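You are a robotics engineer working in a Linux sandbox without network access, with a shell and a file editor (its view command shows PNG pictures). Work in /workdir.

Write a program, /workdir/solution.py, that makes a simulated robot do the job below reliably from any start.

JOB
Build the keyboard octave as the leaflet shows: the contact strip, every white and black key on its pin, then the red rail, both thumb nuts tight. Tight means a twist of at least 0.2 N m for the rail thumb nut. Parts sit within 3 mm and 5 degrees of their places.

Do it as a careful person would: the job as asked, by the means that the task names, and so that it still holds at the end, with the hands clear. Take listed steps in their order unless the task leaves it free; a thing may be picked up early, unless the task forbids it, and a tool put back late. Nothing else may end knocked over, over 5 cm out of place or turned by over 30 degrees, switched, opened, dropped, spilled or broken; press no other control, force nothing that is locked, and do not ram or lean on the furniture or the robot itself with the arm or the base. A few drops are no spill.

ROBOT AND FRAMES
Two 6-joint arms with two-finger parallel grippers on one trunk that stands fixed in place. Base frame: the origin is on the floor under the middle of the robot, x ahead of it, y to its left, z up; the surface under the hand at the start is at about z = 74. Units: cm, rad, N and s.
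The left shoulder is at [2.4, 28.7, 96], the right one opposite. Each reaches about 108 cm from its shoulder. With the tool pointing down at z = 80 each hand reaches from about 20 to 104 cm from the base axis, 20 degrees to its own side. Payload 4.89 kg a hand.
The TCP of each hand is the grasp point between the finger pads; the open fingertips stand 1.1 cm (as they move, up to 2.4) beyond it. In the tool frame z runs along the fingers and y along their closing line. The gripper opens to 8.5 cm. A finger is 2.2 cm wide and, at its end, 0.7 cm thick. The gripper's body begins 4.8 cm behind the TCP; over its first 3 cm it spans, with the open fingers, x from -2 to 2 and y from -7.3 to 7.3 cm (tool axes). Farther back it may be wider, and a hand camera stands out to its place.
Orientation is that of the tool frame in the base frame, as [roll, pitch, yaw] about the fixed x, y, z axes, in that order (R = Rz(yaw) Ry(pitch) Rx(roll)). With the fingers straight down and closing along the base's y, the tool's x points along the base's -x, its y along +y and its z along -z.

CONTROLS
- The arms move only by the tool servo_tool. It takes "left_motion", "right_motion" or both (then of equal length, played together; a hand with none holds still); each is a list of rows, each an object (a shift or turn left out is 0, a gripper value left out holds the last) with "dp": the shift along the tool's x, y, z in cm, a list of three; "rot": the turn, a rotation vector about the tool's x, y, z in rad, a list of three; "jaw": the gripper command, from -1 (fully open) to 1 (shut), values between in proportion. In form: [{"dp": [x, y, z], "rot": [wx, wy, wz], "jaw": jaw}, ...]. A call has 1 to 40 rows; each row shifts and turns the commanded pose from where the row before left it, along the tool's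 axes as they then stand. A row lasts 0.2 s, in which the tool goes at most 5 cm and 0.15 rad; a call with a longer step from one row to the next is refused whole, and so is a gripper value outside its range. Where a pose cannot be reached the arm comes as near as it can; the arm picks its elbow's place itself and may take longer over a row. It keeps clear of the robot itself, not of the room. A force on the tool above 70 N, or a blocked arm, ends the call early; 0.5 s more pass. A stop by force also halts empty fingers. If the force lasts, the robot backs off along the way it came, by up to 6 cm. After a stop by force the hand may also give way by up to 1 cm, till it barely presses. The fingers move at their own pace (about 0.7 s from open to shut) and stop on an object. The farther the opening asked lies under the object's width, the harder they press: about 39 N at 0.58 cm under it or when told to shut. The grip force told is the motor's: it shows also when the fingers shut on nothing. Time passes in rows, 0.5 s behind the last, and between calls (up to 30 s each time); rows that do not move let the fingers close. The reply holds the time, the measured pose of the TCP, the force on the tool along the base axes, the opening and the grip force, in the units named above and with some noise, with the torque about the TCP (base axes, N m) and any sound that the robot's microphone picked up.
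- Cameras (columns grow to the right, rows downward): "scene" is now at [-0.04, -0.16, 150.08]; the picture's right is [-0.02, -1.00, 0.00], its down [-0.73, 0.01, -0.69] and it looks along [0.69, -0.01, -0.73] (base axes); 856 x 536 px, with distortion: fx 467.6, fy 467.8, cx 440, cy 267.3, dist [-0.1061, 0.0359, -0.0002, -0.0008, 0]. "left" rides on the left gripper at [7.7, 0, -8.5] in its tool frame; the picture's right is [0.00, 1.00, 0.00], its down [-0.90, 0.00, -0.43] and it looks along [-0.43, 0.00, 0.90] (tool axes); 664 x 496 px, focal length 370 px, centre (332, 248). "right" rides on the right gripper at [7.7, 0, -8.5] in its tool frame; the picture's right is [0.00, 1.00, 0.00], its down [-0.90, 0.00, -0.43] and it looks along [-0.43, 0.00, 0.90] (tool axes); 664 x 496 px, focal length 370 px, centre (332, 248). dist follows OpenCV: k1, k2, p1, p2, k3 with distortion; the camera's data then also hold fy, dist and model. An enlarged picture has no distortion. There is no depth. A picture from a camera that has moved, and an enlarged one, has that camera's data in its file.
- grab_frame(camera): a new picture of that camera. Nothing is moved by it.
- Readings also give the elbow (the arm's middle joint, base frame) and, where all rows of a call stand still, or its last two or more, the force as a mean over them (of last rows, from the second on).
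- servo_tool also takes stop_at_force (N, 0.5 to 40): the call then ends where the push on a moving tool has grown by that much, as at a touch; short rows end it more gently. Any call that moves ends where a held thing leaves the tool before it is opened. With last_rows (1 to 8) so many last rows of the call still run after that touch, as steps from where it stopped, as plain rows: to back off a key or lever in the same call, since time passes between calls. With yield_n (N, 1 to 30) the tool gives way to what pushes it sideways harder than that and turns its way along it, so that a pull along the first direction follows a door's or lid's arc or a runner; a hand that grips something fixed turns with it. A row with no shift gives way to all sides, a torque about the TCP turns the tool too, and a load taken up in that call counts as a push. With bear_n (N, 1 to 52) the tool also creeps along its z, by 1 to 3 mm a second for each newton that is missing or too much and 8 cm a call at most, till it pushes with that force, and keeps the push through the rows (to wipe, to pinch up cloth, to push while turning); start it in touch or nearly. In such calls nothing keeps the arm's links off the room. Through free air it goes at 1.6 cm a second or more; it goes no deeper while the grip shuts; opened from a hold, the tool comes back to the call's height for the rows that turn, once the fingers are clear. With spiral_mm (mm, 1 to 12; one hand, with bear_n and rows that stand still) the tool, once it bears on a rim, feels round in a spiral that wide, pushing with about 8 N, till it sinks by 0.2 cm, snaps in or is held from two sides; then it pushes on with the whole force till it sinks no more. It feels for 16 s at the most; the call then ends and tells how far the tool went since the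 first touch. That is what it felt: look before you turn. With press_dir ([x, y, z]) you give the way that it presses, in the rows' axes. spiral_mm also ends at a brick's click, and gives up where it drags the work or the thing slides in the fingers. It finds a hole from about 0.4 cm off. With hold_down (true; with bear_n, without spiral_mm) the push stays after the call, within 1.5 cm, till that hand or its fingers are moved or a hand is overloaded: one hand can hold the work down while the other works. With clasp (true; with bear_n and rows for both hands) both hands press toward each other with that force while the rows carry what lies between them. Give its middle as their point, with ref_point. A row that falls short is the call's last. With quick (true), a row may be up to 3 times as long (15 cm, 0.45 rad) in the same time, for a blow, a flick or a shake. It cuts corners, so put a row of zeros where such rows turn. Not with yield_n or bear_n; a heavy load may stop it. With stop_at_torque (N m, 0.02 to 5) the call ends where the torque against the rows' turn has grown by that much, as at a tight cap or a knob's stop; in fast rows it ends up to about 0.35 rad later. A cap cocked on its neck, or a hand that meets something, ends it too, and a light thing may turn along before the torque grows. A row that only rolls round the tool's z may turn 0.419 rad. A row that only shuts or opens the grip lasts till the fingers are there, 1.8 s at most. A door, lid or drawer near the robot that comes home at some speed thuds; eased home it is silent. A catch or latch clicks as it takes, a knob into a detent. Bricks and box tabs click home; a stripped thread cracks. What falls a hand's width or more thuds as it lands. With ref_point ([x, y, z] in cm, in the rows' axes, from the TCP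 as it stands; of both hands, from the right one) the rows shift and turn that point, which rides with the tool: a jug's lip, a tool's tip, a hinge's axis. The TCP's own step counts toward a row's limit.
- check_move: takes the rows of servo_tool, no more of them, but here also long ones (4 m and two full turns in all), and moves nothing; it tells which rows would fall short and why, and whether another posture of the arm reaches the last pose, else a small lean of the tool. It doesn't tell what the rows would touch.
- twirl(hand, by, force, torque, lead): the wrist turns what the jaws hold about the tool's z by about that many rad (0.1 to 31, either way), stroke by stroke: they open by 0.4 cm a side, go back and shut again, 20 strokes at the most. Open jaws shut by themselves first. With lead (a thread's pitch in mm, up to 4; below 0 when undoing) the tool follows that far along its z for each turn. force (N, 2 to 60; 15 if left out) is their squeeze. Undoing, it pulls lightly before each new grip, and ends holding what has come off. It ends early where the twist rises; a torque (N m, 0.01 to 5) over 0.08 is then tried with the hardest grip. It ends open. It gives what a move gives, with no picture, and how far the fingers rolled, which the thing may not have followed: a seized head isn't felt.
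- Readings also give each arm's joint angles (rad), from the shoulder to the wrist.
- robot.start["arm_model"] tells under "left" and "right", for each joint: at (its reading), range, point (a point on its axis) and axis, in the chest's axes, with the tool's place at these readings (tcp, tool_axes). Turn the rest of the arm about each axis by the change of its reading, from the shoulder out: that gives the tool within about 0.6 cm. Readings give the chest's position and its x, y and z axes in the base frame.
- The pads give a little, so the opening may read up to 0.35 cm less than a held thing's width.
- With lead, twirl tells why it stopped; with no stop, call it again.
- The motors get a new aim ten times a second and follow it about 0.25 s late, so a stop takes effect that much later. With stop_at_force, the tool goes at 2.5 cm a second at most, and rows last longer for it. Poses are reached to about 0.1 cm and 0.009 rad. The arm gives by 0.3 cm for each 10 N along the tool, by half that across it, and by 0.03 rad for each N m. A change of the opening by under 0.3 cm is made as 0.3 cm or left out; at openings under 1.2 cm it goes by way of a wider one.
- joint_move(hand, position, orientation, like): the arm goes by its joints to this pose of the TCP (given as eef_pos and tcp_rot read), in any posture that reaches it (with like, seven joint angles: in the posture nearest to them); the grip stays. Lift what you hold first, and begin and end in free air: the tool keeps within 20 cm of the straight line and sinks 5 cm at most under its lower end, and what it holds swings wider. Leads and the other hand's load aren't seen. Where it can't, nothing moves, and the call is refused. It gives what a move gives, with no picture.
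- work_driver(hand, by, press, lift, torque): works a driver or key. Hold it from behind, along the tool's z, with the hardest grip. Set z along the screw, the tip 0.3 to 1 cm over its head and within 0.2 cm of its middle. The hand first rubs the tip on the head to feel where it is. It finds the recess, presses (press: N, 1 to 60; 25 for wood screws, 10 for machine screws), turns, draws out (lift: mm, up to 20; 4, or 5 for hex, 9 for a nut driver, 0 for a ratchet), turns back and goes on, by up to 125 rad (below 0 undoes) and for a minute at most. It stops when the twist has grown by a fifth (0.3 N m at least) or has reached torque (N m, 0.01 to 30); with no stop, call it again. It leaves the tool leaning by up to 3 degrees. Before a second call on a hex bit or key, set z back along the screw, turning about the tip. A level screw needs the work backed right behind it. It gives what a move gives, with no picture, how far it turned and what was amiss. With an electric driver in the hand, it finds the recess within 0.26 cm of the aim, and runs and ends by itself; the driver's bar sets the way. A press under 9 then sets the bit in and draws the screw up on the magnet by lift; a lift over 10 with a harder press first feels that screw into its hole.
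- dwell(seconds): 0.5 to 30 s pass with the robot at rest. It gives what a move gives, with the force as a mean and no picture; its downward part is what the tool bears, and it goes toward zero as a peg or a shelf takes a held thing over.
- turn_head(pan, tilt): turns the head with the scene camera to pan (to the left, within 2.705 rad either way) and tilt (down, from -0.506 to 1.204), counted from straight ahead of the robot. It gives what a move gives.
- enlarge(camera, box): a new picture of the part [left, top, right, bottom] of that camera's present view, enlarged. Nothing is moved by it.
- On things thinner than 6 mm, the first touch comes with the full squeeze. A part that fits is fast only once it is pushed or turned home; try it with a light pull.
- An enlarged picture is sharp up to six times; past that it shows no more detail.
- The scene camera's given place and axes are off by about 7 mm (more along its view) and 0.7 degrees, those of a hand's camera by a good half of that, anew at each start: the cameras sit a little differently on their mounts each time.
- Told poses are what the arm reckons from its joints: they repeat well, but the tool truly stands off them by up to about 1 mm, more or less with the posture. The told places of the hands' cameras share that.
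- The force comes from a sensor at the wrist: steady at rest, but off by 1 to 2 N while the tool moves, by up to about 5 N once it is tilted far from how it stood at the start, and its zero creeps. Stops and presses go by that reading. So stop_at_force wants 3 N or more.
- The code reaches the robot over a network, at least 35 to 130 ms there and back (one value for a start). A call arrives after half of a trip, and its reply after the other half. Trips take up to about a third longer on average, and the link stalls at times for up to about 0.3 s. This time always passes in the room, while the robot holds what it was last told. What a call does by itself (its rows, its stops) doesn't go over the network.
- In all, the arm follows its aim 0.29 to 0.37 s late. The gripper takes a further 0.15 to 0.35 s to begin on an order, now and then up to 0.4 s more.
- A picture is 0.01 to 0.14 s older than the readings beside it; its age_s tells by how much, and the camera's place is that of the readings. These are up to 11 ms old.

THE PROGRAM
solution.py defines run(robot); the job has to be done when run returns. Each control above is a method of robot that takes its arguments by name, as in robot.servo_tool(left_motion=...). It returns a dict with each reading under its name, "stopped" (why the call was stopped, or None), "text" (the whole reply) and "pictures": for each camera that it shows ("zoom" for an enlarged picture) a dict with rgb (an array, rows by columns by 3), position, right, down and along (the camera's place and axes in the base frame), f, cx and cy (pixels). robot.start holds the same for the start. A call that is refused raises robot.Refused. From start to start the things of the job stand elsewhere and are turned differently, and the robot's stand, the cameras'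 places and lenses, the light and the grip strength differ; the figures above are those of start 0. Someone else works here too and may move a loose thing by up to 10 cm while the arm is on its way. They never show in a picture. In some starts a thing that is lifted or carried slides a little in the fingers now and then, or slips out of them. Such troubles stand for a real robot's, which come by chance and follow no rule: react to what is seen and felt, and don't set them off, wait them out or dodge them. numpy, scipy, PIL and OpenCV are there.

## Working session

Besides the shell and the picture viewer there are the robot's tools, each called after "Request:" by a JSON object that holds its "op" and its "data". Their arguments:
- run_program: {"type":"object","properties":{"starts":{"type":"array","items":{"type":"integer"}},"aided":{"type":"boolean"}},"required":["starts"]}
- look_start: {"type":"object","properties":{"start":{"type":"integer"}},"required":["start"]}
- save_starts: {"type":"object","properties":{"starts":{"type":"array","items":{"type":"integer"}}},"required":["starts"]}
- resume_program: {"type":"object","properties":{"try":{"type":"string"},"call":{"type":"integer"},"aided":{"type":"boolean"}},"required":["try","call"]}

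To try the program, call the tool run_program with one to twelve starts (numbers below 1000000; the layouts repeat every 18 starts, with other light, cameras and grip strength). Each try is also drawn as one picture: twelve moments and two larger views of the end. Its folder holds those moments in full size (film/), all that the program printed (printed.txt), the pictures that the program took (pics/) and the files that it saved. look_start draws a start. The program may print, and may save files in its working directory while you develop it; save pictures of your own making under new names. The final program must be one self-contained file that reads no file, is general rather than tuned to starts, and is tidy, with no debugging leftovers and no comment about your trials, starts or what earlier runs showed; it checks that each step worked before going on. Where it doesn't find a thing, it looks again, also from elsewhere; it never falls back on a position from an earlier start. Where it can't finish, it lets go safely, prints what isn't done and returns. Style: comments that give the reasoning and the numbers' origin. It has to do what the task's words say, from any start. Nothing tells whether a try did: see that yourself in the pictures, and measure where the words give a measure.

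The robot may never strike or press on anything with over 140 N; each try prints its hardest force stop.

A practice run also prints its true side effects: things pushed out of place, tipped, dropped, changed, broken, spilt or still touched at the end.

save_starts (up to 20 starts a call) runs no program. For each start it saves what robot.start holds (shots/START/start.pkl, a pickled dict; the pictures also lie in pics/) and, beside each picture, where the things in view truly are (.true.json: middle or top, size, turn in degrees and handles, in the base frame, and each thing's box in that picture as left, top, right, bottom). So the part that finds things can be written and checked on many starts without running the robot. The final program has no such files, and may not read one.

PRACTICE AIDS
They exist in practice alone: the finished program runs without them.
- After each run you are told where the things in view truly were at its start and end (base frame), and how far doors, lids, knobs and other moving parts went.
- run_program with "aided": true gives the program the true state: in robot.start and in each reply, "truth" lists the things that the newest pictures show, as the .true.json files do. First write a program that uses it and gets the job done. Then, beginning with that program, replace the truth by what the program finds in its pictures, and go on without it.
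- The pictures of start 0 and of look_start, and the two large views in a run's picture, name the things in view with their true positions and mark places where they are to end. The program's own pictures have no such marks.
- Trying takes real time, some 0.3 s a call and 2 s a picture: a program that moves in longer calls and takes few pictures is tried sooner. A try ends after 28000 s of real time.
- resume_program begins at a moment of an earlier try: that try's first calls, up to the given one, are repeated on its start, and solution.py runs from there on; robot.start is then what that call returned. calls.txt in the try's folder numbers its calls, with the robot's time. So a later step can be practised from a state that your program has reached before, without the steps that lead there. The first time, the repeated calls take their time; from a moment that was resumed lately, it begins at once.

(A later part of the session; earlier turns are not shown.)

```bash
cd /workdir; sed -n '25,400p' runs/014_start0/trace.txt | cut -c1-210
```

```text
[99 209]   load [ 0.13  0.04 -0.01 -0.05  0.11  0.03] ev [1081.14    0.97] in chassis [1.76 0.1  2.08] ch [80.99 -1.03] open 2.00
[100 212]    stopped stopped in row 10 (left hand): the force on the tool changed by as much as was asked; the commanded pose now lies on the row's line, as far along as the tool got [82.77, -1.11, 79.26] [-1.3
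[101 212]   load [ 0.17  0.04 -0.02 -0.04  0.23  0.1 ] ev [1094.77    0.97] in chassis [1.71 0.11 1.3 ] ch [81.02 -1.04] open 2.00
[104 214]   load [ 0.18  0.06 -0.03  0.08  0.29  0.07] ev [1081.3     0.98] in chassis [ 1.79 -0.04  1.94] ch [81.02 -1.04] open 2.00
[105 217]    stopped stopped in row 10 (left hand): the force on the tool changed by as much as was asked; the commanded pose now lies on the row's line, as far along as the tool got [82.91, -1.27, 79.43] [-0.3
[106 217]   load [ 0.18  0.07 -0.03  0.16  0.35  0.07] ev [1108.56    0.99] in chassis [ 1.84 -0.06  1.45] ch [81.   -1.03] open 2.00
[109 219]   load [ 0.16  0.07 -0.04  0.24  0.39  0.09] ev [1094.02    0.99] in chassis [1.54 0.05 2.  ] ch [81.   -1.03] open 2.00
[110 222]    stopped stopped in row 11 (left hand): the force on the tool changed by as much as was asked; the commanded pose now lies on the row's line, as far along as the tool got [82.61, -1.2, 79.43] [-0.5,
[111 222]   load [ 0.15  0.06 -0.04  0.32  0.4   0.18] ev [1105.99    0.98] in chassis [ 1.53 -0.03  1.44] ch [81.02 -1.02] open 2.00
[114 224]   load [ 0.17  0.05 -0.05  0.37  0.4   0.15] ev [1130.15    0.98] in chassis [1.74 0.09 2.03] ch [81.02 -1.02] open 2.00
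[116 229]   load [ 0.15  0.07 -0.04  0.46  0.39  0.21] ev [1103.67    0.98] in chassis [1.63 0.12 0.12] ch [81.01 -1.03] open 2.00
[120 236]    stopped stopped in row 12 (left hand): the force on the tool changed by as much as was asked; the commanded pose now lies on the row's line, as far along as the tool got [82.72, -1.19, 79.02] [-0.6
[121 237]   pressed True height 0.52
[121 237] state saved; filled 1
[121 237] take white key1 [ 67.52 -12.26  75.89] h-93 r0 p-0 r x1.0 z1.05 lean0.00 fl0 sl0.00 pl0.60 w1.10
[124 245]   ! take a white key is not where it was
[124 245]   took: refit [ 1.24 -0.37 -0.    0.    0.01 -2.84] open 2.29 off [ 1.33  0.31 -4.89  0.09 -0.01 -2.86] true twice notche [64.5, -12.1, 76.0] yaw169.0 tilt0
[124 245] recover
[128 250] state saved; filled 1
[128 250] survey white key
[132 258] inspect white key [ 67.08 -13.48] -> [('white key1 [ 64.52 -12.13  75.88] h-101 r0 p0', 'true twice notche [64.5, -12.1, 76.0] yaw169.0 tilt0')]
[132 258]  missing [0, 0, 0, 0, 0] mat [78.98 -1.07 74.98]
[132 258] take white key2 [61.27  0.14 75.8 ] h161 r0 p-7 r x1.0 z1.05 lean0.00 fl0 sl0.00 pl0.60 w1.65
[136 273]   took: refit [ 0.01 -0.    0.    0.    0.1  -0.09] open 1.67 off [-0.05 -0.06 -0.01  0.2   0.23 -0.02] true left notched [61.3, 0.3, 76.0] yaw71.0 tilt8
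[137 274] insert white key E [-0.07  2.35  1.  ]
[139 280]   load [-0.16  0.02  0.04  0.03  2.59  0.11] ev [517.28   0.9 ] in chassis [-0.24  2.32  4.79] ch [81.01 -1.03] open 1.67
[141 281]   load [-0.15  0.    0.14  0.17  1.59  0.05] ev [619.03   0.93] in chassis [-0.03  2.39  3.44] ch [81.04 -1.12] open 1.67
[143 286]   load [-0.17  0.01  0.16  0.21  1.46  0.07] ev [607.38   0.94] in chassis [-0.08  2.29  1.18] ch [81.05 -1.13] open 1.67
[147 294]    stopped stopped in row 13 (right hand): the force on the tool changed by as much as was asked; the commanded pose now lies on the row's line, as far along as the tool got [82.11, 0.92, 80.91] [-0.2
[148 295]   pressed True height 0.11
[148 295] state saved; filled 2
[148 295] take white key1 [ 64.52 -12.13  75.88] h-101 r0 p0 r x1.0 z1.05 lean0.00 fl0 sl0.00 pl0.60 w1.10
[152 304]   took: refit [ 0.04 -0.08  0.    0.01  0.08  0.02] open 1.08 off [-0.02  0.01  0.02  0.21 -0.08 -0.03] true twice notche [64.4, -12.1, 76.0] yaw170.0 tilt1
[153 306] insert white key A [-0.07 -4.7   1.  ]
[155 309]   load [-0.01  0.05 -0.22 -0.08 -0.87  0.19] ev [586.01   0.93] in chassis [-0.13 -4.62  4.65] ch [81.05 -1.13] open 1.08
[157 311]   load [ 0.01  0.04 -0.22 -0.09 -0.89  0.21] ev [587.48   0.94] in chassis [-0.06 -4.72  3.26] ch [81.03 -1.1 ] open 1.08
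[159 316]   load [ 0.01  0.03 -0.22 -0.03 -0.87  0.21] ev [602.65   0.94] in chassis [-0.07 -4.71  1.14] ch [81.04 -1.08] open 1.08
[163 323]    stopped stopped in row 13 (right hand): the force on the tool changed by as much as was asked; the commanded pose now lies on the row's line, as far along as the tool got [81.99, -5.79, 80.88] [0.7
[164 324]   pressed True height 0.12
[164 324] state saved; filled 3
[164 324] take white key2 [63.8   9.66 75.89] h1 r0 p-0 l x-0.6 z1.05 lean0.00 fl0 sl0.00 pl0.60 w1.65
[169 337]   took: refit [ 0.02 -0.03  0.    0.01  0.03  0.03] open 1.67 off [-0.01  0.01  0.05  0.44  0.08  0.02] true left notched [63.8, 9.6, 76.0] yaw-89.0 tilt0
[170 338] insert white key B [-0.07 -7.05  1.  ]
[172 341]   load [-0.37 -0.01  0.25  0.03 -0.49  0.18] ev [510.51   0.92] in chassis [-0.43 -7.09  5.02] ch [81.04 -1.08] open 1.67
[174 343]   load [-0.31 -0.05  0.25  0.15 -0.45  0.19] ev [431.62   0.87] in chassis [-0.02 -7.02  3.3 ] ch [81.01 -1.01] open 1.67
[175 346]    stopped stopped in row 9 (left hand): the force on the tool changed by as much as was asked; the commanded pose now lies on the row's line, as far along as the tool got [80.8, -8.37, 81.75] [-1.0, 
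[176 346]   load [ 0.02 -0.04  0.15  0.22  0.91  0.22] ev [534.73   0.97] in chassis [ 0.36 -7.1   2.85] ch [81.04 -1.04] open 1.67
[179 348]   load [ 0.01 -0.05  0.15  0.19  0.83  0.12] ev [528.6    0.96] in chassis [ 0.15 -7.01  3.32] ch [81.04 -1.04] open 1.67
[181 352]   load [ 0.01 -0.03  0.16  0.23  0.77  0.11] ev [551.45   0.94] in chassis [ 0.03 -7.14  1.43] ch [81.05 -1.03] open 1.67
[185 359]    stopped stopped in row 12 (left hand): the force on the tool changed by as much as was asked; the commanded pose now lies on the row's line, as far along as the tool got [80.36, -8.33, 80.91] [-1.1
[186 361]   pressed True height 0.08
[186 361] state saved; filled 4
[186 361] take white key1 [ 71.96 -23.62  75.89] h-2 r0 p0 r x1.0 z1.05 lean0.00 fl0 sl0.00 pl0.60 w1.10
[191 373]   took: refit [ 0.08 -0.01  0.    0.    0.08 -0.01] open 1.12 off [-0.   -0.05 -0.01 -0.09 -0.08 -0.15] true twice notche [72.0, -23.6, 76.0] yaw-92.0 tilt0
[192 374] insert white key G [-0.07 -2.35  1.  ]
[194 377]   load [-0.08  0.03 -0.    0.05  0.13 -0.01] ev [496.18   0.93] in chassis [-0.05 -2.38  4.76] ch [81.05 -1.03] open 1.08
[196 379]   load [-0.09  0.04 -0.01  0.13  0.27  0.1 ] ev [506.17   0.94] in chassis [-0.07 -2.29  3.27] ch [81.09 -1.1 ] open 1.08
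[198 383]   load [-0.07  0.03 -0.    0.18  0.32  0.21] ev [536.89   0.94] in chassis [ 0.   -2.38  1.18] ch [81.04 -1.09] open 1.08
[202 390]    stopped stopped in row 13 (right hand): the force on the tool changed by as much as was asked; the commanded pose now lies on the row's line, as far along as the tool got [82.03, -3.48, 80.85] [0.5
[203 391]   pressed True height 0.08
[203 391] state saved; filled 5
[203 391] take white key0 [ 71.95 -29.1   75.89] h2 r0 p-0 r x1.0 z1.05 lean0.00 fl0 sl0.00 pl0.60 w1.65
[207 399]   took: refit [ 0.01  0.03  0.    0.01  0.09 -0.15] open 1.67 off [-0.02 -0.04  0.03 -0.2  -0.09 -0.17] true right notche [72.0, -29.0, 76.0] yaw-88.0 tilt0
[208 400] insert white key F [-0.07  0.    1.  ]
[210 403]   load [ 0.01  0.04  0.   -0.    0.01 -0.04] ev [491.62   0.95] in chassis [-0.14  0.07  4.65] ch [81.04 -1.09] open 1.67
[212 405]   load [-0.02  0.01  0.    0.02  0.14  0.02] ev [522.48   0.95] in chassis [-0.04 -0.06  3.33] ch [81.05 -1.09] open 1.67
[214 408]   load [-0.02  0.02  0.01  0.    0.18  0.03] ev [567.44   0.95] in chassis [-0.07 -0.01  1.92] ch [81.05 -1.11] open 1.67
[218 416]    stopped stopped in row 13 (right hand): the force on the tool changed by as much as was asked; the commanded pose now lies on the row's line, as far along as the tool got [81.98, -0.87, 80.87] [0.2
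[219 417]   pressed True height 0.11
[219 417] state saved; filled 6
[219 417] take white key1 [72.01 26.97 75.89] h-2 r0 p-0 l x1.0 z1.05 lean0.00 fl0 sl0.00 pl0.60 w1.10
[224 429]   took: refit [ 0.03 -0.04  0.   -0.06  0.06 -0.01] open 1.12 off [ 0.01  0.05  0.03  0.38 -0.06 -0.01] true twice notche [72.0, 27.0, 76.0] yaw-92.0 tilt0
[225 430] insert white key D [-0.07  4.7   1.  ]
[227 434]   load [-0.01 -0.03  0.    0.17  0.02  0.08] ev [443.84   0.92] in chassis [-0.1   4.62  4.75] ch [81.05 -1.11] open 1.08
[229 436]   load [-0.27 -0.07  0.2   0.2   0.02  0.05] ev [525.06   0.97] in chassis [-0.36  4.73  3.53] ch [81.06 -1.03] open 1.08
[230 439]    stopped stopped in row 11 (left hand): the force on the tool changed by as much as was asked; the commanded pose now lies on the row's line, as far along as the tool got [82.22, 3.74, 81.62] [-1.7,
[231 439]   load [-0.28 -0.04  0.2   0.2   0.05  0.1 ] ev [547.12   0.94] in chassis [-0.13  4.72  2.81] ch [81.08 -1.04] open 1.08
[234 441]   load [-0.3  -0.05  0.2   0.2   0.05  0.14] ev [533.82   0.95] in chassis [0.07 4.71 3.29] ch [81.08 -1.04] open 1.08
[235 444]    stopped stopped in row 9 (left hand): the force on the tool changed by as much as was asked; the commanded pose now lies on the row's line, as far along as the tool got [82.49, 3.64, 81.73] [-0.9, 
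[236 444]   load [-0.26 -0.05  0.2   0.24  0.03  0.18] ev [536.74   0.95] in chassis [0.19 4.62 2.91] ch [81.06 -1.02] open 1.08
[239 446]   load [-0.29 -0.04  0.2   0.23  0.02  0.17] ev [543.84   0.96] in chassis [-0.23  4.72  3.38] ch [81.06 -1.02] open 1.08
[241 450]   load [-0.29 -0.07  0.2   0.27  0.05  0.2 ] ev [541.91   0.96] in chassis [-0.22  4.69  1.45] ch [81.06 -1.04] open 1.08
[245 457]    stopped stopped in row 12 (left hand): the force on the tool changed by as much as was asked; the commanded pose now lies on the row's line, as far along as the tool got [82.26, 3.72, 80.89] [-0.5,
[246 458]   pressed True height 0.10
[246 458] state saved; filled 7
[246 458] take white key0 [72.   32.47 75.89] h3 r0 p-0 l x1.0 z1.05 lean0.00 fl0 sl0.00 pl0.60 w1.65
[250 466]   took: refit [ 0.02 -0.03  0.    0.01  0.06 -0.02] open 1.67 off [-0.   -0.02  0.1   0.33 -0.06 -0.24] true right notche [72.0, 32.4, 76.0] yaw-87.0 tilt1
[251 467] insert white key C [-0.07  7.05  1.  ]
[253 471]   load [-0.1  -0.04  0.2   0.03  0.26  0.09] ev [520.26   0.95] in chassis [-0.23  6.94  4.86] ch [81.06 -1.04] open 1.67
[255 473]   load [-0.11 -0.03  0.2   0.04  0.29  0.06] ev [563.89   0.96] in chassis [-0.15  7.07  3.37] ch [81.06 -1.04] open 1.67
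[257 478]   load [-0.15 -0.01  0.2   0.05  0.33  0.15] ev [572.99   0.96] in chassis [-0.1   6.98  1.42] ch [81.08 -1.01] open 1.67
[261 485]    stopped stopped in row 12 (left hand): the force on the tool changed by as much as was asked; the commanded pose now lies on the row's line, as far along as the tool got [82.13, 6.37, 80.87] [-0.8,
[262 486]   pressed True height 0.10
[262 486] state saved; filled 8
[262 486] take black key0 [ 90.08 -20.2   76.44] h116 r0 p0 r x-0.0 z2.15 lean0.00 fl0 sl0.00 pl0.60 w0.94
[267 499]   took: refit [ 0.08 -0.06 -0.   -0.03  0.03 -0.31] open 1.08 off [ 0.05 -0.04 -0.09  0.06  0.26  0.19] true loose black  [90.1, -20.1, 76.6] yaw26.0 tilt1
[268 500] insert black key A sharp [ 2.37 -5.88  1.  ]
[270 506]   load [-0.06  0.01  0.   -0.09  0.02 -0.22] ev [311.71   0.86] in chassis [ 2.3  -5.84  4.77] ch [81.08 -1.01] open 1.08
[272 507]   load [-0.05  0.01  0.    0.    0.05  0.1 ] ev [350.03   0.97] in chassis [ 2.4  -5.88  3.31] ch [81.08 -1.09] open 1.08
[274 512]   load [-0.1   0.01 -0.    0.09  0.07  0.15] ev [296.22   0.86] in chassis [ 2.29 -5.96  1.12] ch [81.08 -1.11] open 1.08
[278 519]    stopped stopped in row 12 (right hand): the force on the tool changed by as much as was asked; the commanded pose now lies on the row's line, as far along as the tool got [83.52, -7.05, 81.98] [0.3
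[279 520]   pressed True height 0.15
[279 520] state saved; filled 9
[279 520] take black key0 [ 59.75 -27.7   75.38] h-83 r0 p0 r x-0.0 z2.15 lean0.00 fl0 sl0.00 pl0.60 w0.94
[283 529]   took: refit [ 0.06 -0.07 -0.   -0.    0.08 -0.22] open 1.08 off [-0.05  0.04  0.04  0.32 -0.19 -0.1 ] true loose black  [59.7, -27.7, 75.5] yaw-174.0 tilt2
[284 530] insert black key G sharp [ 2.37 -3.53  1.  ]
[286 535]   load [-0.16 -0.01 -0.13 -0.37  1.33  0.09] ev [345.89   0.97] in chassis [ 2.17 -3.5   4.69] ch [81.08 -1.11] open 1.03
[288 537]   load [-0.1   0.03 -0.13 -0.31  1.34  0.2 ] ev [355.34   1.  ] in chassis [ 2.44 -3.45  3.35] ch [81.07 -1.12] open 1.03
[290 541]   load [-0.13 -0.   -0.14 -0.4   1.36  0.2 ] ev [307.73   0.94] in chassis [ 2.38 -3.56  1.18] ch [81.08 -1.1 ] open 1.03
[294 549]    stopped stopped in row 13 (right hand): the force on the tool changed by as much as was asked; the commanded pose now lies on the row's line, as far along as the tool got [83.53, -4.67, 81.98] [0.0
[295 550]   pressed True height 0.15
[295 550] state saved; filled 10
[295 550] take black key0 [ 96.16 -35.11  76.44] h4 r0 p0 r x-0.0 z2.15 lean0.00 fl0 sl0.00 pl0.60 w0.94
[299 558]   took: refit [-0.07 -0.02 -0.   -0.01  0.09 -0.1 ] open 1.08 off [-0.05 -0.02  0.01  0.08 -0.09 -0.29] true loose black  [96.2, -35.0, 76.6] yaw-85.0 tilt0
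[300 559] insert black key F sharp [ 2.37 -1.18  1.  ]
[302 564]   load [-0.   -0.01 -0.   -0.29  0.07  0.29] ev [316.89   0.9 ] in chassis [ 2.49 -1.07  4.82] ch [81.08 -1.1 ] open 1.08
[304 565]   load [-0.01 -0.   -0.   -0.53  0.11  0.11] ev [350.33   0.98] in chassis [ 2.4  -1.2   3.35] ch [81.08 -1.12] open 1.08
[306 570]   load [-0.02  0.01 -0.01 -0.47  0.19  0.24] ev [335.35   0.98] in chassis [ 2.35 -1.19  1.26] ch [81.08 -1.11] open 1.08
[310 576]    stopped stopped in row 13 (right hand): the force on the tool changed by as much as was asked; the commanded pose now lies on the row's line, as far along as the tool got [83.43, -2.29, 81.97] [0.2
[311 578]   pressed True height 0.17
[311 578] state saved; filled 11
[311 578] take black key0 [ 79.   -44.43  75.39] h139 r0 p-0 r x-0.0 z2.15 lean0.00 fl0 sl0.00 pl0.60 w0.94
[315 588]   took: refit [-0.03 -0.11 -0.    0.    0.02 -0.45] open 1.08 off [ 0.02 -0.04 -0.02 -0.02  0.26 -0.2 ] true loose black  [79.2, -44.3, 75.5] yaw49.0 tilt2
[316 589] insert black key D sharp [2.37 3.53 1.  ]
[318 595]   load [-0.07 -0.   -0.    0.05  0.06 -0.29] ev [330.34   0.93] in chassis [2.44 3.5  4.85] ch [81.08 -1.11] open 1.08
[320 596]   load [-0.04  0.02 -0.    0.12  0.11  0.06] ev [350.69   0.93] in chassis [2.42 3.51 3.28] ch [81.05 -1.11] open 1.08
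[321 599]    stopped stopped in row 9 (right hand): the force on the tool changed by as much as was asked; the commanded pose now lies on the row's line, as far along as the tool got [83.5, 2.37, 82.96] [0.3, -
[322 599]   load [-0.04  0.06 -0.01  0.48  0.19  0.17] ev [317.32   0.93] in chassis [2.36 3.55 2.86] ch [81.08 -1.11] open 1.08
[325 601]   load [-0.06  0.08 -0.01  0.81  0.28  0.25] ev [320.05   1.  ] in chassis [2.53 3.51 3.27] ch [81.08 -1.11] open 1.08
< truncated lines 130-235 >
...]    stopped stopped in row 12 (left hand): the force on the tool changed by as much as was asked; the commanded pose now lies on the row's line, as far along as the tool got [87.85, -0.36, 83.2] [-0.3,
[503 844]   load [ 0.27 -0.02 -0.17 -0.03  0.18  0.12] ev [639.17   1.  ] in chassis [6.34 0.06 4.82] ch [81.49 -1.09] open 2.20
[506 846]   load [ 0.29 -0.05 -0.17 -0.06  0.17 -0.04] ev [556.58   0.99] in chassis [6.43 0.02 5.58] ch [81.49 -1.09] open 2.20
[507 850]    stopped stopped in row 12 (left hand): the force on the tool changed by as much as was asked; the commanded pose now lies on the row's line, as far along as the tool got [87.97, -0.37, 83.21] [-0.7
[508 850]   load [ 0.22 -0.05 -0.17 -0.07  0.19 -0.02] ev [527.15   1.  ] in chassis [6.41 0.14 4.83] ch [81.52 -1.13] open 2.20
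[511 852]   load [ 0.25 -0.05 -0.17 -0.14  0.19 -0.01] ev [534.38   1.  ] in chassis [ 6.5  -0.07  5.59] ch [81.52 -1.13] open 2.20
[512 855]    stopped stopped in row 11 (left hand): the force on the tool changed by as much as was asked; the commanded pose now lies on the row's line, as far along as the tool got [88.02, -0.57, 83.22] [-0.3
[513 855]   load [ 0.23 -0.   -0.18 -0.17  0.19  0.12] ev [675.81   1.  ] in chassis [ 6.51 -0.09  4.83] ch [81.54 -1.11] open 2.20
[516 857]   load [ 0.26 -0.03 -0.18 -0.19  0.18 -0.01] ev [549.64   0.99] in chassis [ 6.68 -0.01  5.64] ch [81.54 -1.11] open 2.20
[517 860]    stopped stopped in row 13 (left hand): the force on the tool changed by as much as was asked; the commanded pose now lies on the row's line, as far along as the tool got [88.43, -0.49, 83.22] [-0.1
[518 860]   load [ 0.3  -0.04 -0.18 -0.15  0.17 -0.01] ev [545.94   0.99] in chassis [ 6.75 -0.09  4.83] ch [81.67 -1.1 ] open 2.20
[521 862]   load [ 0.33 -0.01 -0.18 -0.05  0.18  0.15] ev [662.65   1.  ] in chassis [6.21 0.   5.68] ch [81.67 -1.1 ] open 2.20
[522 866]    stopped stopped in row 12 (left hand): the force on the tool changed by as much as was asked; the commanded pose now lies on the row's line, as far along as the tool got [87.9, -0.4, 83.19] [-0.1, 
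[523 866]   load [ 0.33 -0.01 -0.18 -0.02  0.19  0.12] ev [659.26   1.  ] in chassis [ 6.19 -0.02  4.8 ] ch [81.7 -1.1] open 2.20
[524 867]   ! insert the rail does not go onto its pins
[524 867] recover
[527 870] put_down left
[529 874]   load [ 0.36 -0.02 -0.18 -0.08  0.2   0.13] ev [606.42   0.95] in chassis [-6.59 16.06  2.32] ch [81.7 -1.1] open 2.20
[532 881] state saved; filled 13
[532 881] survey rail
[536 885] inspect rail [75.05 14.9 ] -> [('rail0 [74.56 14.93 75.43] h-0 r0 p-0', 'true red hinge ra [74.6, 14.9, 75.5] yaw180.0 tilt0')]
[536 885]  missing [0, 0, 0, 0, 0] mat [78.98 -1.07 74.98]
[536 885] take rail0 [74.56 14.93 75.43] h-0 r0 p-0 l x1.2 z0.31 lean-0.15 fl0 sl0.00 pl0.60 w2.20
[540 892]   took: refit [-0.   -0.02 -0.   -0.   -0.05 -0.06] open 2.20 off [-0.01 -0.   -0.01 -0.09 -0.12 -0.02] true red hinge ra [74.6, 14.9, 75.6] yaw180.0 tilt0
[541 894] insert rail [6.45 0.   2.85]
[543 898]   load [-0.    0.06 -0.   -0.02  0.02  0.04] ev [547.31   1.  ] in chassis [ 6.38 -0.06  7.13] ch [81.7 -1.1] open 2.20
[545 899]   load [ 0.    0.05 -0.   -0.09  0.03  0.03] ev [527.13   0.99] in chassis [6.44 0.04 5.68] ch [81.69 -1.01] open 2.20
[546 902]    stopped stopped in row 11 (left hand): the force on the tool changed by as much as was asked; the commanded pose now lies on the row's line, as far along as the tool got [88.17, 0.5, 83.2] [-0.7, -
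[547 902]   load [ 0.   -0.01 -0.01 -0.15  0.04  0.03] ev [568.83   1.  ] in chassis [ 6.54 -0.01  4.98] ch [81.66 -1.05] open 2.20
[550 904]   load [ 0.    0.   -0.01 -0.22  0.05  0.03] ev [557.75   0.99] in chassis [ 6.6  -0.02  5.6 ] ch [81.66 -1.05] open 2.20
[551 907]    stopped stopped in row 10 (left hand): the force on the tool changed by as much as was asked; the commanded pose now lies on the row's line, as far along as the tool got [88.27, 0.59, 83.21] [-0.2,
[552 907]   load [ 0.    0.03 -0.01 -0.3   0.06  0.09] ev [539.75   1.  ] in chassis [6.57 0.06 4.98] ch [81.66 -1.04] open 2.20
[555 910]   load [-0.    0.06 -0.02 -0.41  0.06  0.06] ev [518.96   0.99] in chassis [ 6.24 -0.08  5.71] ch [81.66 -1.04] open 2.20
[556 912]    stopped stopped in row 11 (left hand): the force on the tool changed by as much as was asked; the commanded pose now lies on the row's line, as far along as the tool got [87.93, 0.47, 83.21] [-0.4,
[557 912]   load [ 0.    0.01 -0.02 -0.47  0.06  0.11] ev [545.76   1.  ] in chassis [6.35 0.   4.98] ch [81.56 -1.1 ] open 2.20
[560 914]   load [ 0.    0.01 -0.02 -0.53  0.06  0.04] ev [536.48   1.  ] in chassis [6.44 0.12 5.59] ch [81.56 -1.1 ] open 2.20
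[561 917]    stopped stopped in row 11 (left hand): the force on the tool changed by as much as was asked; the commanded pose now lies on the row's line, as far along as the tool got [88.03, 0.58, 83.21] [0.1, 
[562 917]   load [-0.    0.03 -0.02 -0.63  0.06  0.14] ev [526.02   1.  ] in chassis [6.51 0.09 4.97] ch [81.48 -1.1 ] open 2.20
[565 920]   load [ 0.    0.03 -0.02 -0.67  0.07  0.16] ev [545.05   1.  ] in chassis [ 6.4  -0.08  5.6 ] ch [81.48 -1.1 ] open 2.20
[566 922]    stopped stopped in row 11 (left hand): the force on the tool changed by as much as was asked; the commanded pose now lies on the row's line, as far along as the tool got [87.87, 0.46, 83.21] [-0.4,
[567 922]   load [-0.    0.03 -0.03 -0.73  0.07  0.05] ev [526.42   0.99] in chassis [ 6.49 -0.11  4.97] ch [81.35 -1.03] open 2.20
[570 925]   load [-0.    0.03 -0.03 -0.8   0.07  0.13] ev [533.64   0.99] in chassis [6.75 0.01 5.64] ch [81.35 -1.03] open 2.20
[571 927]    stopped stopped in row 11 (left hand): the force on the tool changed by as much as was asked; the commanded pose now lies on the row's line, as far along as the tool got [88.16, 0.58, 83.22] [0.0, 
[572 927]   load [ 0.    0.01 -0.03 -0.84  0.07  0.15] ev [531.66   0.99] in chassis [6.77 0.03 4.98] ch [81.34 -1.05] open 2.20
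[575 930]   load [-0.    0.03 -0.03 -0.84  0.08  0.08] ev [533.8   1. ] in chassis [ 6.16 -0.08  5.57] ch [81.34 -1.05] open 2.20
[576 933]    stopped stopped in row 12 (left hand): the force on the tool changed by as much as was asked; the commanded pose now lies on the row's line, as far along as the tool got [87.33, 0.62, 83.09] [-0.1,
[577 933]   load [ 1.19  0.05 -0.25 -0.86 -0.23  0.21] ev [575.82   1.  ] in chassis [6.08 1.26 4.62] ch [81.16 -1.04] open 2.20
[578 934]   ! insert the rail does not go onto its pins
[578 934] recover
[581 937] put_down left
[583 941]   load [ 1.19 -0.02 -0.25 -0.81 -0.24  0.2 ] ev [566.8   1. ] in chassis [-5.99 15.97  2.45] ch [81.16 -1.04] open 2.20
[586 948] state saved; filled 13
[586 948] survey rail
[590 952] inspect rail [75.04 14.96] -> [('rail0 [73.8  14.99 75.43] h-0 r0 p0', 'true red hinge ra [73.8, 15.0, 75.5] yaw180.0 tilt0')]
[590 952]  missing [0, 0, 0, 0, 0] mat [78.98 -1.07 74.98]
[590 952] take rail0 [73.8  14.99 75.43] h-0 r0 p0 l x0.0 z0.31 lean0.15 fl0 sl0.00 pl0.60 w2.20
[594 960]   took: refit [ 0.09 -0.03 -0.   -0.   -0.05  0.02] open 2.20 off [-0.    0.04 -0.02  0.11  0.05  0.14] true red hinge ra [73.8, 15.0, 75.6] yaw180.0 tilt0
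[595 961] insert rail [6.45 0.   2.85]
[597 965]   load [-0.03 -0.01 -0.01 -0.14  0.07  0.12] ev [616.62   1.  ] in chassis [6.44 0.06 7.02] ch [81.16 -1.04] open 2.20
[599 966]   load [-0.03 -0.04 -0.01 -0.2   0.13  0.13] ev [601.82   1.  ] in chassis [ 6.41 -0.02  5.64] ch [81.18 -1.13] open 2.20
[600 970]    stopped stopped in row 12 (left hand): the force on the tool changed by as much as was asked; the commanded pose now lies on the row's line, as far along as the tool got [87.72, -0.73, 83.05] [-0.5
[601 970]   load [ 0.11 -0.06 -0.02 -0.33  0.14  0.1 ] ev [624.82   1.  ] in chassis [ 6.5  -0.17  4.82] ch [81.19 -1.1 ] open 2.20
[604 972]   load [ 0.11 -0.04 -0.03 -0.37  0.19  0.27] ev [636.45   1.  ] in chassis [ 6.58 -0.13  5.59] ch [81.19 -1.1 ] open 2.20
[605 975]    stopped stopped in row 11 (left hand): the force on the tool changed by as much as was asked; the commanded pose now lies on the row's line, as far along as the tool got [87.79, -0.51, 83.24] [-0.1
[606 975]   load [ 0.06 -0.06 -0.03 -0.51  0.22  0.21] ev [618.36   1.  ] in chassis [6.56 0.12 4.99] ch [81.2  -1.09] open 2.20
[609 977]   load [ 0.28 -0.03 -0.17 -0.44 -0.23  0.29] ev [646.64   1.  ] in chassis [ 6.33 -0.24  5.52] ch [81.2  -1.09] open 2.20
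[610 980]    stopped stopped in row 12 (left hand): the force on the tool changed by as much as was asked; the commanded pose now lies on the row's line, as far along as the tool got [87.56, -0.41, 83.21] [-0.4
[611 980]   load [ 0.32 -0.03 -0.17 -0.38 -0.23  0.26] ev [645.41   1.  ] in chassis [ 6.32 -0.03  4.82] ch [81.22 -1.09] open 2.20
[614 983]   load [ 0.24 -0.06 -0.18 -0.37 -0.21  0.2 ] ev [644.77   1.  ] in chassis [6.41 0.15 5.58] ch [81.22 -1.09] open 2.20
[615 986]    stopped stopped in row 12 (left hand): the force on the tool changed by as much as was asked; the commanded pose now lies on the row's line, as far along as the tool got [87.78, -0.31, 83.21] [-0.5
[616 986]   load [ 0.36 -0.06 -0.17 -0.32 -0.21  0.17] ev [650.8   1. ] in chassis [6.5  0.02 4.82] ch [81.26 -1.09] open 2.20
[619 988]   load [ 0.33 -0.06 -0.17 -0.26 -0.19  0.25] ev [640.93   1.  ] in chassis [ 6.49 -0.07  5.62] ch [81.26 -1.09] open 2.20
[620 991]    stopped stopped in row 12 (left hand): the force on the tool changed by as much as was asked; the commanded pose now lies on the row's line, as far along as the tool got [87.72, -0.43, 83.21] [-0.7
[621 991]   load [ 0.31 -0.05 -0.18 -0.24 -0.2   0.24] ev [647.93   1.  ] in chassis [ 6.45 -0.05  4.82] ch [81.23 -1.1 ] open 2.20
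[624 993]   load [ 0.35 -0.01 -0.17 -0.13 -0.18  0.23] ev [680.16   1.  ] in chassis [ 6.76 -0.03  5.59] ch [81.23 -1.1 ] open 2.20
[625 997]    stopped stopped in row 12 (left hand): the force on the tool changed by as much as was asked; the commanded pose now lies on the row's line, as far along as the tool got [87.98, -0.37, 83.2] [-0.6,
[626 997]   load [ 0.36 -0.03 -0.17 -0.11 -0.17  0.24] ev [666.92   1.  ] in chassis [ 6.73 -0.06  4.81] ch [81.23 -1.08] open 2.20
[629 999]   load [ 0.3  -0.04 -0.17 -0.12 -0.17  0.24] ev [631.96   0.99] in chassis [6.09 0.08 5.62] ch [81.23 -1.08] open 2.20
[630 1002]    stopped stopped in row 12 (left hand): the force on the tool changed by as much as was asked; the commanded pose now lies on the row's line, as far along as the tool got [87.47, -0.37, 83.2] [-0.6
[631 1002]   load [ 0.37 -0.04 -0.17 -0.06 -0.18  0.22] ev [667.84   1.  ] in chassis [ 6.25 -0.06  4.82] ch [81.22 -1.08] open 2.20
[632 1003]   ! insert the rail does not go onto its pins
[632 1003] recover
[635 1006] put_down left
[637 1011]   load [ 0.3  -0.03 -0.17 -0.12 -0.1   0.16] ev [572.37   1.  ] in chassis [-6.08 16.17  2.57] ch [81.22 -1.08] open 2.20
[640 1018] state saved; filled 13
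[640 1018] survey rail
[644 1022] inspect rail [75.05 14.92] -> [('rail0 [74.65 14.94 75.43] h0 r0 p0', 'true red hinge ra [74.7, 14.9, 75.5] yaw180.0 tilt0')]
[644 1022]  missing [0, 0, 0, 0, 0] mat [78.98 -1.07 74.98]
[644 1022] take rail0 [74.65 14.94 75.43] h0 r0 p0 l x0.0 z0.31 lean0.15 fl0 sl0.00 pl0.60 w2.20
[648 1030]   took: refit [ 0.11 -0.01 -0.   -0.   -0.02 -0.01] open 2.20 off [-0.08 -0.06  0.01 -0.29 -0.09  0.21] true red hinge ra [74.7, 14.9, 75.6] yaw180.0 tilt0
[649 1031] insert rail [6.45 0.   2.85]
[651 1035]   load [-0.15 -0.04 -0.01 -0.14  0.09  0.1 ] ev [597.   1.] in chassis [6.51 0.27 7.17] ch [81.22 -1.08] open 2.20
[653 1037]   load [-0.05 -0.05 -0.01 -0.17  0.17  0.08] ev [609.69   1.  ] in chassis [ 6.44 -0.12  5.54] ch [81.24 -1.08] open 2.20
[654 1040]    stopped stopped in row 12 (left hand): the force on the tool changed by as much as was asked; the commanded pose now lies on the row's line, as far along as the tool got [87.72, -0.73, 83.17] [-0.
[655 1040]   load [ 0.24 -0.02 -0.16 -0.16  0.08  0.2 ] ev [660.91   1.  ] in chassis [ 6.47 -0.31  4.8 ] ch [81.24 -1.08] open 2.20
[658 1042]   load [ 0.27 -0.04 -0.16 -0.04  0.09  0.21] ev [644.29   1.  ] in chassis [ 6.56 -0.02  5.62] ch [81.24 -1.08] open 2.20
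[659 1045]    stopped stopped in row 12 (left hand): the force on the tool changed by as much as was asked; the commanded pose now lies on the row's line, as far along as the tool got [87.93, -0.38, 83.19] [-0.
[660 1045]   load [ 0.21 -0.03 -0.16 -0.09  0.1   0.25] ev [651.1   1. ] in chassis [6.64 0.06 4.82] ch [81.28 -1.08] open 2.20
[663 1047]   load [ 0.18 -0.06 -0.16 -0.14  0.1   0.24] ev [654.37   1.  ] in chassis [6.3  0.11 5.65] ch [81.28 -1.08] open 2.20
[664 1051]    stopped stopped in row 12 (left hand): the force on the tool changed by as much as was asked; the commanded pose now lies on the row's line, as far along as the tool got [87.7, -0.49, 83.19] [-0.2
[665 1051]   load [ 0.2  -0.04 -0.16 -0.09  0.1   0.25] ev [645.88   1.  ] in chassis [ 6.3  -0.06  4.82] ch [81.36 -1.06] open 2.20
[668 1053]   load [ 0.22 -0.01 -0.16 -0.07  0.1   0.25] ev [673.61   1.  ] in chassis [6.49 0.07 5.61] ch [81.36 -1.06] open 2.20
[669 1056]    stopped stopped in row 12 (left hand): the force on the tool changed by as much as was asked; the commanded pose now lies on the row's line, as far along as the tool got [87.74, -0.34, 83.2] [-0.4
[670 1056]   load [ 0.18 -0.02 -0.16 -0.09  0.09  0.26] ev [662.32   1.  ] in chassis [6.45 0.1  4.83] ch [81.28 -1.07] open 2.20
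[673 1058]   load [ 0.17 -0.04 -0.16 -0.08  0.11  0.25] ev [651.33   1.  ] in chassis [ 6.41 -0.11  5.62] ch [81.28 -1.07] open 2.20
[674 1062]    stopped stopped in row 12 (left hand): the force on the tool changed by as much as was asked; the commanded pose now lies on the row's line, as far along as the tool got [87.83, -0.53, 83.18] [-1.
[675 1062]   load [ 0.23 -0.03 -0.16 -0.04  0.1   0.24] ev [647.98   1.  ] in chassis [ 6.5  -0.13  4.81] ch [81.3  -1.08] open 2.20
[678 1064]   load [ 0.22 -0.01 -0.16 -0.01  0.11  0.27] ev [670.16   1.  ] in chassis [6.71 0.   5.57] ch [81.3  -1.08] open 2.20
[679 1067]    stopped stopped in row 12 (left hand): the force on the tool changed by as much as was asked; the commanded pose now lies on the row's line, as far along as the tool got [88.11, -0.41, 83.18] [-0.
[680 1067]   load [ 0.23 -0.03 -0.16 -0.06  0.13  0.24] ev [639.23   1.  ] in chassis [6.78 0.   4.81] ch [81.33 -1.1 ] open 2.20
[683 1069]   load [ 0.16 -0.05 -0.16 -0.24  0.13 -0.  ] ev [578.74   0.99] in chassis [6.14 0.11 5.65] ch [81.33 -1.1 ] open 2.20
[684 1072]    stopped stopped in row 13 (left hand): the force on the tool changed by as much as was asked; the commanded pose now lies on the row's line, as far along as the tool got [87.4, -0.49, 83.18] [-0.4
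[685 1072]   load [ 0.18 -0.04 -0.16 -0.24  0.14  0.21] ev [650.26   1.  ] in chassis [ 6.15 -0.03  4.81] ch [81.23 -1.08] open 2.20
[686 1074]   ! insert the rail does not go onto its pins
[687 1080] END
```

```bash
cd /workdir; cat dev/ex3.py dev/ex4.py | cut -c1-220; ls runs/014_start0 | tail -30; for r in runs/00[3-7]* runs/010*; do echo $r; head -c 1500 $r/printed.txt; done | cut -c1-200 | head -120
```

```text
import time
def run(robot):
    b=Bot(robot); t0=time.time()
    def show(tag,h,aim=None):
        p,R=b.pose(h); l=b.last
        print(tag,'t',l['clock'],'real',round(time.time()-t0),p if aim is None else (p-aim).round(2),Rot.from_matrix(R).as_euler('xyz').round(3),'F',l[h+'_force'],'T',l[h+'_ft_torque'],'w',l[h+'_grip_width'],l[h+'_finger
    # finger profile
    b.go('left',([55,8,100],Rz(1.571)@DOWN),jaw=1-2*1.5/8.5)
    b.go('right',look_pose([55,8,100],26,1.571,1.5),jaw=-1); b.upd(robot.dwell(seconds=.5))
    b.snap('right','prof'); zoom_at(b,'right','profz',[55,8,100],4)
    b.go('right',([60,-30,100],DOWN))
    # rail
    R=Rz(1.571)@DOWN
    b.go('left',([91,30.67,84],R),jaw=1-2*3.6/8.5); b.upd(robot.dwell(seconds=.5))
    b.go('left',([91,30.67,78.5],R),step=1); b.jaw('left',0); show('rail','left')
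    b.go('left',([91,30.67,86],R),([87.45,5.17,86],R),([87.45,5.17,83.7],R)); b.upd(robot.dwell(seconds=.5))
    b.go('left',([87.45,5.17,83.7],R)); show('above','left')
    b.snap('left','railheld')
    b.go('left',([87.45,5.17,80.3],R),step=.3,stop_at_force=8); show('down','left')
    b.jaw('left',3.2); b.go('left',([86,5.17,90],R)); r=b.upd(robot.grab_frame(camera='scene'))
    print([t for t in r['truth'] if 'rail' in t['name']])
    b.go('left',([60,35,100],DOWN))
    # nut
    b.go('right',([76,-30.5,84],DOWN),jaw=1-2*4/8.5); b.upd(robot.dwell(seconds=.5))
    b.go('right',([76,-30.5,77.7],DOWN),step=1); b.jaw('right',0); show('nut','right')
    b.go('right',([76,-30.5,87],DOWN),([87.45,-6,87],DOWN),([87.45,-6,84],DOWN)); b.upd(robot.dwell(seconds=.5))
    b.go('right',([87.45,-6,84],DOWN)); show('above','right')
    b.snap('right','nutheld')
    r=b.go('right',([87.45,-6,81.5],DOWN),step=.2,stop_at_force=5); show('down','right'); print(r['text'].split('\n')[-3:])
    b.snap('scene','nuton',[460,170,520,210])
    r=b.upd(robot.twirl(hand='right',by=3.14,lead=1.0)); print(r['text']); show('tw','right')
    r=b.upd(robot.grab_frame(camera='scene')); print([t for t in r['truth'] if 'nut' in t['name']])
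    r=b.upd(robot.twirl(hand='right',by=12.56,lead=1.0,torque=.3)); print(r['stopped'],r['text'][:300]); show('tw','right')
    r=b.upd(robot.grab_frame(camera='scene')); print([t for t in r['truth'] if 'nut' in t['name']])
    b.snap('scene','nuton',[460,170,520,210])
    b.save()
def run(robot):
    robot.start.setdefault('arm_model',ARM_MODEL)
    a=Arm(robot,'right'); P=np.array([87.45,-6.0]); z=a.pose[2,3]
    def show(tag,look=False):
        r=a.reply; s=''
        if look:
            T=robot.grab_frame(camera='right')['truth']; s=[(t['name'][:9],t['centre'],t['yaw']) for t in T if ('nut' in t['name'] and t['centre'][0]>80) or 'chassis' in t['name']]
        print(tag,r['clock'],a.pose[:3,3].round(2),round(a.posture(a.pose)[1],3),'F',r['right_force'],'T',r['right_ft_torque'],'w',a.opening,r['right_finger_force'],r['stopped'],[l for l in r['text'].split('\n') if 'soun
    def at(roll,z):
        T=rigid((*P,z))@DOWN; return T@rot_z(roll-a.posture(T)[1])
    show('start',True)
    a.play(a.path(a.pose,at(2.6,z-.05),1,.3),rest=1); show('first',True); z=a.pose[2,3]
    for k in range(12):
        a.set_jaws(3.5); a.move(at(-2.6,z),turn=.4,rest=0); a.set_jaws(2.42); show('grip')
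        st=a.play(a.path(a.pose,at(2.6,z-.083),1,.3),rest=1,stop_at_torque=.1); z-=.083; show('stroke',True)
        if st: break
    a.set_jaws(3.5); a.move(at(-2.0,a.pose[2,3]),turn=.4,rest=0); a.set_jaws(0); show('grip')
    for k in range(16):
        a.play([a.pose@rot_z(.03 if k<10 else .08)],rest=2); show('inch',k%5==4)
    a.set_jaws(3.5); show('end',True)
o673_load.jpg
o675_load.jpg
o678_load.jpg
o680_load.jpg
o683_load.jpg
o685_load.jpg
pics
printed.txt
solution.py
state022.pkl
state121.pkl
state128.pkl
state148.pkl
state164.pkl
state186.pkl
state203.pkl
state219.pkl
state246.pkl
state262.pkl
state279.pkl
state295.pkl
state311.pkl
state347.pkl
state373.pkl
state424.pkl
state478.pkl
state532.pkl
state586.pkl
state640.pkl
trace.txt
runs/003_start2
3.69 times; it has an f, cx and cy of its own
{'position': array([-1.1000e-01,  3.8000e-01,  1.4999e+02]), 'right': array([ 0.0447, -0.999 ,  0.    ]), 'down': array([-0.7329, -0.0328, -0.6795]), 'along': array([ 0.6788,  0.0304, -0.7337]), 'f': 
dict_keys(['stopped', 'text', '6.62 times; it has an f, cx and cy of its own', 'truth', 'pictures'])
[{'name': 'contact strip', 'centre': [85.0, 29.5, 76.6], 'size': [19.0, 2.0, 0.9], 'yaw': -90.0, 'tilt': 0, 'foot_top_z': [76.1, 77.0]}, {'name': 'red hinge rail', 'centre': [91.0, 29.5, 76.5], 'size'
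(array([ 60.77,  29.96, 100.64]), array([[-0.99999673, -0.00158947,  0.00200253],
       [-0.00159265,  0.99999747, -0.00158947],
       [-0.002     , -0.00159265, -0.99999673]]))
left hand would fall short: row 8, 9, 10 (row 8: joint 3 at its end (1 is at the shoulder); short by 1.6 cm and 0.017 rad; no clear posture reaches the last pose from here)
clock: 2.5
left_eef_pos: [80.87, 10.57, 93.98]
left_tcp_rot: [-3.14, -0.333, -3.141]
left_force: [0.3, 0.2, 0.2]
left_ft_torque: [0.01, 0.01, 0.02]
left_grip_width: 8.53
left_finger_force: 0.0
left_joint angles: [0.211, 1.243, 0.0, 0.059, 0.976, 1.501, 0.199]
left_elbow: [45.22, 32.9, 109.69]
left hand out of reach, approached as far as the arm can: row 8 (row 8: joint 3 at its end (1 is at the shoulder); short by 1.6 cm and 0.017 rad)
right_eef_pos: [54.58, -31.87, 106.31]
right_tcp_rot: [3.14, -0.002, 3.14]
right_force: [0.1, -0.9, -0.9]
right_ft_torque: [0.14, -0.01, 0.0]
right_grip_width: 8.53
right_finger_force: 0.0
right_joint angles: [-0.068, -0.016, 0.0, 1.791, 1.775, 1.569, -0.068]
right_elbow: [5.4, -41.28, 138.5]
left joints allow a turn about the tool's z of: [3.142, -2.793]
chest position: [0.04, 0.01, 95.99]
chest axes: [[1.0, 0.0, -0.0004], [0.0, 1.0, -0.0001], [0.0004, 0.0001, 1.0]]
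head pan, tilt: [0.045, 0.824] dict_keys(['stopped', 'text', 'clock', 'left_eef_pos', 'left_tcp_rot', 'left_force', 'left_ft_torque', 'left_grip_width', 'left_finger_force', 'left_joint angles', 'left
stopped stopped in row 19 (right hand): the force on the tool changed by as much as was asked; the commanded pose now lies on the row's line, as far along as the tool got
0 0.0 [72.0, -18.59, 77.38] [0.6, -0.5, 0.2]
0 0.0 [72.0, -18.59, 77.38] [0.6, -0.5, -0.1]
stopped stopped in row 20 (right hand): the force on the tool changed by as much as was asked; the commanded pose now lies on the row's line, as far along as the tool got
1.5 1.5 [71.94, -18.53, 77.46] [-0.1, 0.3, -0.1]
1.5 1.5 [71.94, -18.52, 77.46] [-0.2, 0.2, -0.8]
stopped stopped in row 20 (right hand): the force on the tool changed by as much as was asked; the commanded pose now lies on the row's line, as far along as the tool got
3 2.99 [72.04, -18.48, 77.36] [-0.1, -0.3, 0.3]
3 2.99 [72.04, -18.48, 77.37] [0.0, -0.2, -0.2]
stopped stopped in row 11 (right hand): the force on the tool changed by as much as was asked; the commanded pose now lies on the row's line, as far along as the tool got
5 5.0 [80.0, -20.07, 78.88] [0.1, -0.8, 0.4]
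5 5.0 [80.0, -20.07, 78.88] [0.0, -0.7, -0.1]
clock: 60.2
left_eef_pos: [71.5, 32.07, 77.98]
left_tcp_rot: [-3.14, 0.0, 3.109]
left_force: [0.0, 0.1, -0.1]
left_mean force: [-0.21, 0.25, -0.17]
left_ft_torque: [-0.02, 0.02, 0.02]
left_grip_width: 1.09
left_finger_force: 36.8
left_joint angles: [-0.054, 0.674, 0.0, 1.658, 2.332, 1.569, -0.087]
left_elbow: [32.49, 42.69, 129.19]
right_eef_pos: [79.99, -19.99, 82.05]
right_tcp_rot: [-3.141, 0.0, 3.14]
right_force: [1.0, 0.2, -1.2]
rigruns/006_start2
a t 1.5 real 2 [ 1.597e+01 -1.000e-02  5.000e-02] [-3.14e+00 -2.00e-03 -3.14e+00] F [0.1, 0.3, -0.1] T [-0.06, 0.03, -0.01] w 8.53 0.0
b t 2.4 real 3 [15.98  0.02 -0.03] [-3.14e+00  2.00e-03 -3.14e+00] F [-0.2, 0.1, -0.1] T [-0.01, -0.02, 0.0] w 8.53 0.1
c t 3.2 real 5 [15.98  0.03 -0.02] [-3.14e+00  2.00e-03 -3.14e+00] F [-0.2, 0.2, -0.3] T [-0.02, -0.02, 0.0] w 8.53 0.0
d t 4.1 real 6 [15.97  0.14 -0.03] [-3.14e+00  2.00e-03 -3.14e+00] F [-0.5, 0.2, 0.2] T [-0.03, -0.07, 0.0] w 8.53 0.0
e t 5.0 real 7 [15.88  0.11 -0.02] [-3.14e+00  2.00e-03 -3.14e+00] F [-0.2, 0.0, -0.1] T [0.0, -0.03, 0.01] w 8.53 0.1
f t 5.9 real 8 [15.86  0.1  -0.09] [-3.14e+00  2.00e-03 -3.14e+00] F [-0.1, 0.2, 0.1] T [-0.03, -0.01, 0.01] w 8.53 0.1
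g t 7.5 real 11 [-0.02  0.07  0.  ] [-3.14e+00  3.00e-03 -3.14e+00] F [0.4, -0.2, 0.0] T [0.02, 0.06, 0.0] w 8.53 0.1
h t 8.4 real 12 [ 0.    0.06 -0.01] [-3.14e+00  2.00e-03 -3.14e+00] F [0.3, -0.3, -0.1] T [0.05, 0.05, 0.0] w 8.53 0.2
Traceback (most recent call last):
  File "solution.py", line 77, in run
    b.snap('right','prof'); zoom_at(b,'right','profz',[55,8,100],4)
                            ~~~~~~~^^^^^^^^^^^^^^^^^^^^^^^^^^^^^^^^
  File "solution.py", line 57, in zoom_at
    return b.snap(h,tag,[int(x) for x in box])
rail t 19.9 real 34 [91.01 30.66 78.5 ] [-3.136  0.005 -1.571] F [0.1, 0.3, -0.3] T [-0.03, 0.06, 0.04] w 2.21 36.9
above t 24.6 real 44 [87.47  5.19 83.73] [-3.138  0.007 -1.571] F [-0.1, -0.1, -1.6] T [0.03, 0.0, 0.01] w 2.21 36.4
stopped stopped in row 12 (left hand): the force on the tool changed by as much as was asked; the commanded pose now lies on the row's line, as far along as the tool got
down t 27.8 real 54 [87.46  5.17 80.94] [-3.138  0.004 -1.571] F [-0.4, 0.0, 1.1] T [0.19, 0.0, 0.03] w 2.21 36.9
[{'name': 'red hinge rail', 'centre': [87.5, 4.0, 79.0], 'size': [22.0, 2.2, 0.9], 'yaw': -90.0, 'tilt': 0, 'foot_top_z': [78.5, 79.4]}, {'name': 'rail thumb nut', 'centre': [69.0, -30.5, 75.7], 'size
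nut t 40.5 real 79 [ 76.   -30.58  77.66] [-3.14   0.    -3.136] F [0.3, -0.6, -0.2] T [0.05, 0.04, 0.0] w 2.58 37.0
above t 45.5 real 90 [87.46 -6.03 84.04] [-3.138  0.    -3.138] F [0.4, -0.1, -1.3] T [0.02, 0.05, 0.0] w 2.58 36.9
stopped stopped in row 9 (right hand): the force on the tool changed by as much as was asked; the commanded pose now lies on the row's line, as far along as the tool got
down t 48.0 real 99 [87.47 -6.01 82.58] [-3.136e+00  1.000e-03  3.138e+00] F [0.4, -0.3, 0.3] T [0.0, 0.06, 0.02] w 2.58 36.8
['chest axes: [[1.0, 0.0, 0.0], [0.0, 1.0, runs/010_start2
start 48.1 [87.47 -5.99 82.59] 0.27 F [0.4, -0.1, -0.1] T [0.01, 0.05, 0.02] w 2.58 36.5 None [] [('rail thum', [87.5, -6.0, 80.7], -90.0)]
first 50.7 [87.41 -6.06 82.56] 2.6 F [-1.4, -4.0, -0.5] T [0.08, -0.08, 0.03] w 2.58 37.1 None [] [('rail thum', [87.5, -6.0, 80.7], 136.0)]
grip 56.5 [87.45 -6.   82.51] -2.602 F [0.5, -1.3, -0.7] T [-0.03, 0.13, 0.0] w 2.48 1.9 None [] 
stroke 61.8 [87.43 -6.03 82.45] 2.599 F [0.4, 0.0, -0.6] T [-0.03, 0.04, -0.01] w 2.45 2.0 None [] [('rail thum', [87.5, -6.0, 80.6], -153.0)]
grip 68.5 [87.48 -6.02 82.51] -2.596 F [0.2, -0.5, -0.7] T [0.06, 0.02, -0.01] w 2.58 17.8 None [] 
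stroke 73.0 [87.46 -5.98 82.42] 2.604 F [1.1, -0.2, 2.4] T [0.0, 0.05, 0.03] w 2.58 17.5 None [] [('rail thum', [87.5, -6.0, 80.5], -90.0)]
grip 78.9 [87.43 -6.02 82.43] -2.595 F [-0.3, -2.8, -0.5] T [0.07, 0.04, -0.02] w 2.48 1.9 None [] 
stroke 83.8 [87.43 -6.01 82.3 ] 2.597 F [0.5, -0.2, 1.1] T [0.01, 0.09, 0.0] w 2.52 2.9 None [] [('rail thum', [87.5, -6.0, 80.4], -13.0)]
grip 89.9 [87.44 -6.02 82.24] -2.601 F [0.3, -0.7, -0.7] T [0.07, 0.04, -0.01] w 2.58 18.1 None [] 
stroke 95.6 [87.44 -6.   82.19] 2.603 F [0.0, 0.2, -1.9] T [-0.01, 0.01, -0.03] w 2.58 17.9 None [] [('rail thum', [87.5, -6.0, 80.3], 50.0)]
grip 102.4 [87.44 -6.01 82.26] -2.598 F [0.0, -1.0, -1.1] T [0.01, 0.04, -0.01] w 2.45 0.1 None [] 
stroke 107.7 [87.43 -6.   82.11] 2.599 F [0.2, -0.2, -0.4] T [0.06, 0.0, -0.02] w 2.48 1.9 None [] [('rail thum', [87.5, -6.0, 80.3], 120.0)]
grip 113.8 [87.
```

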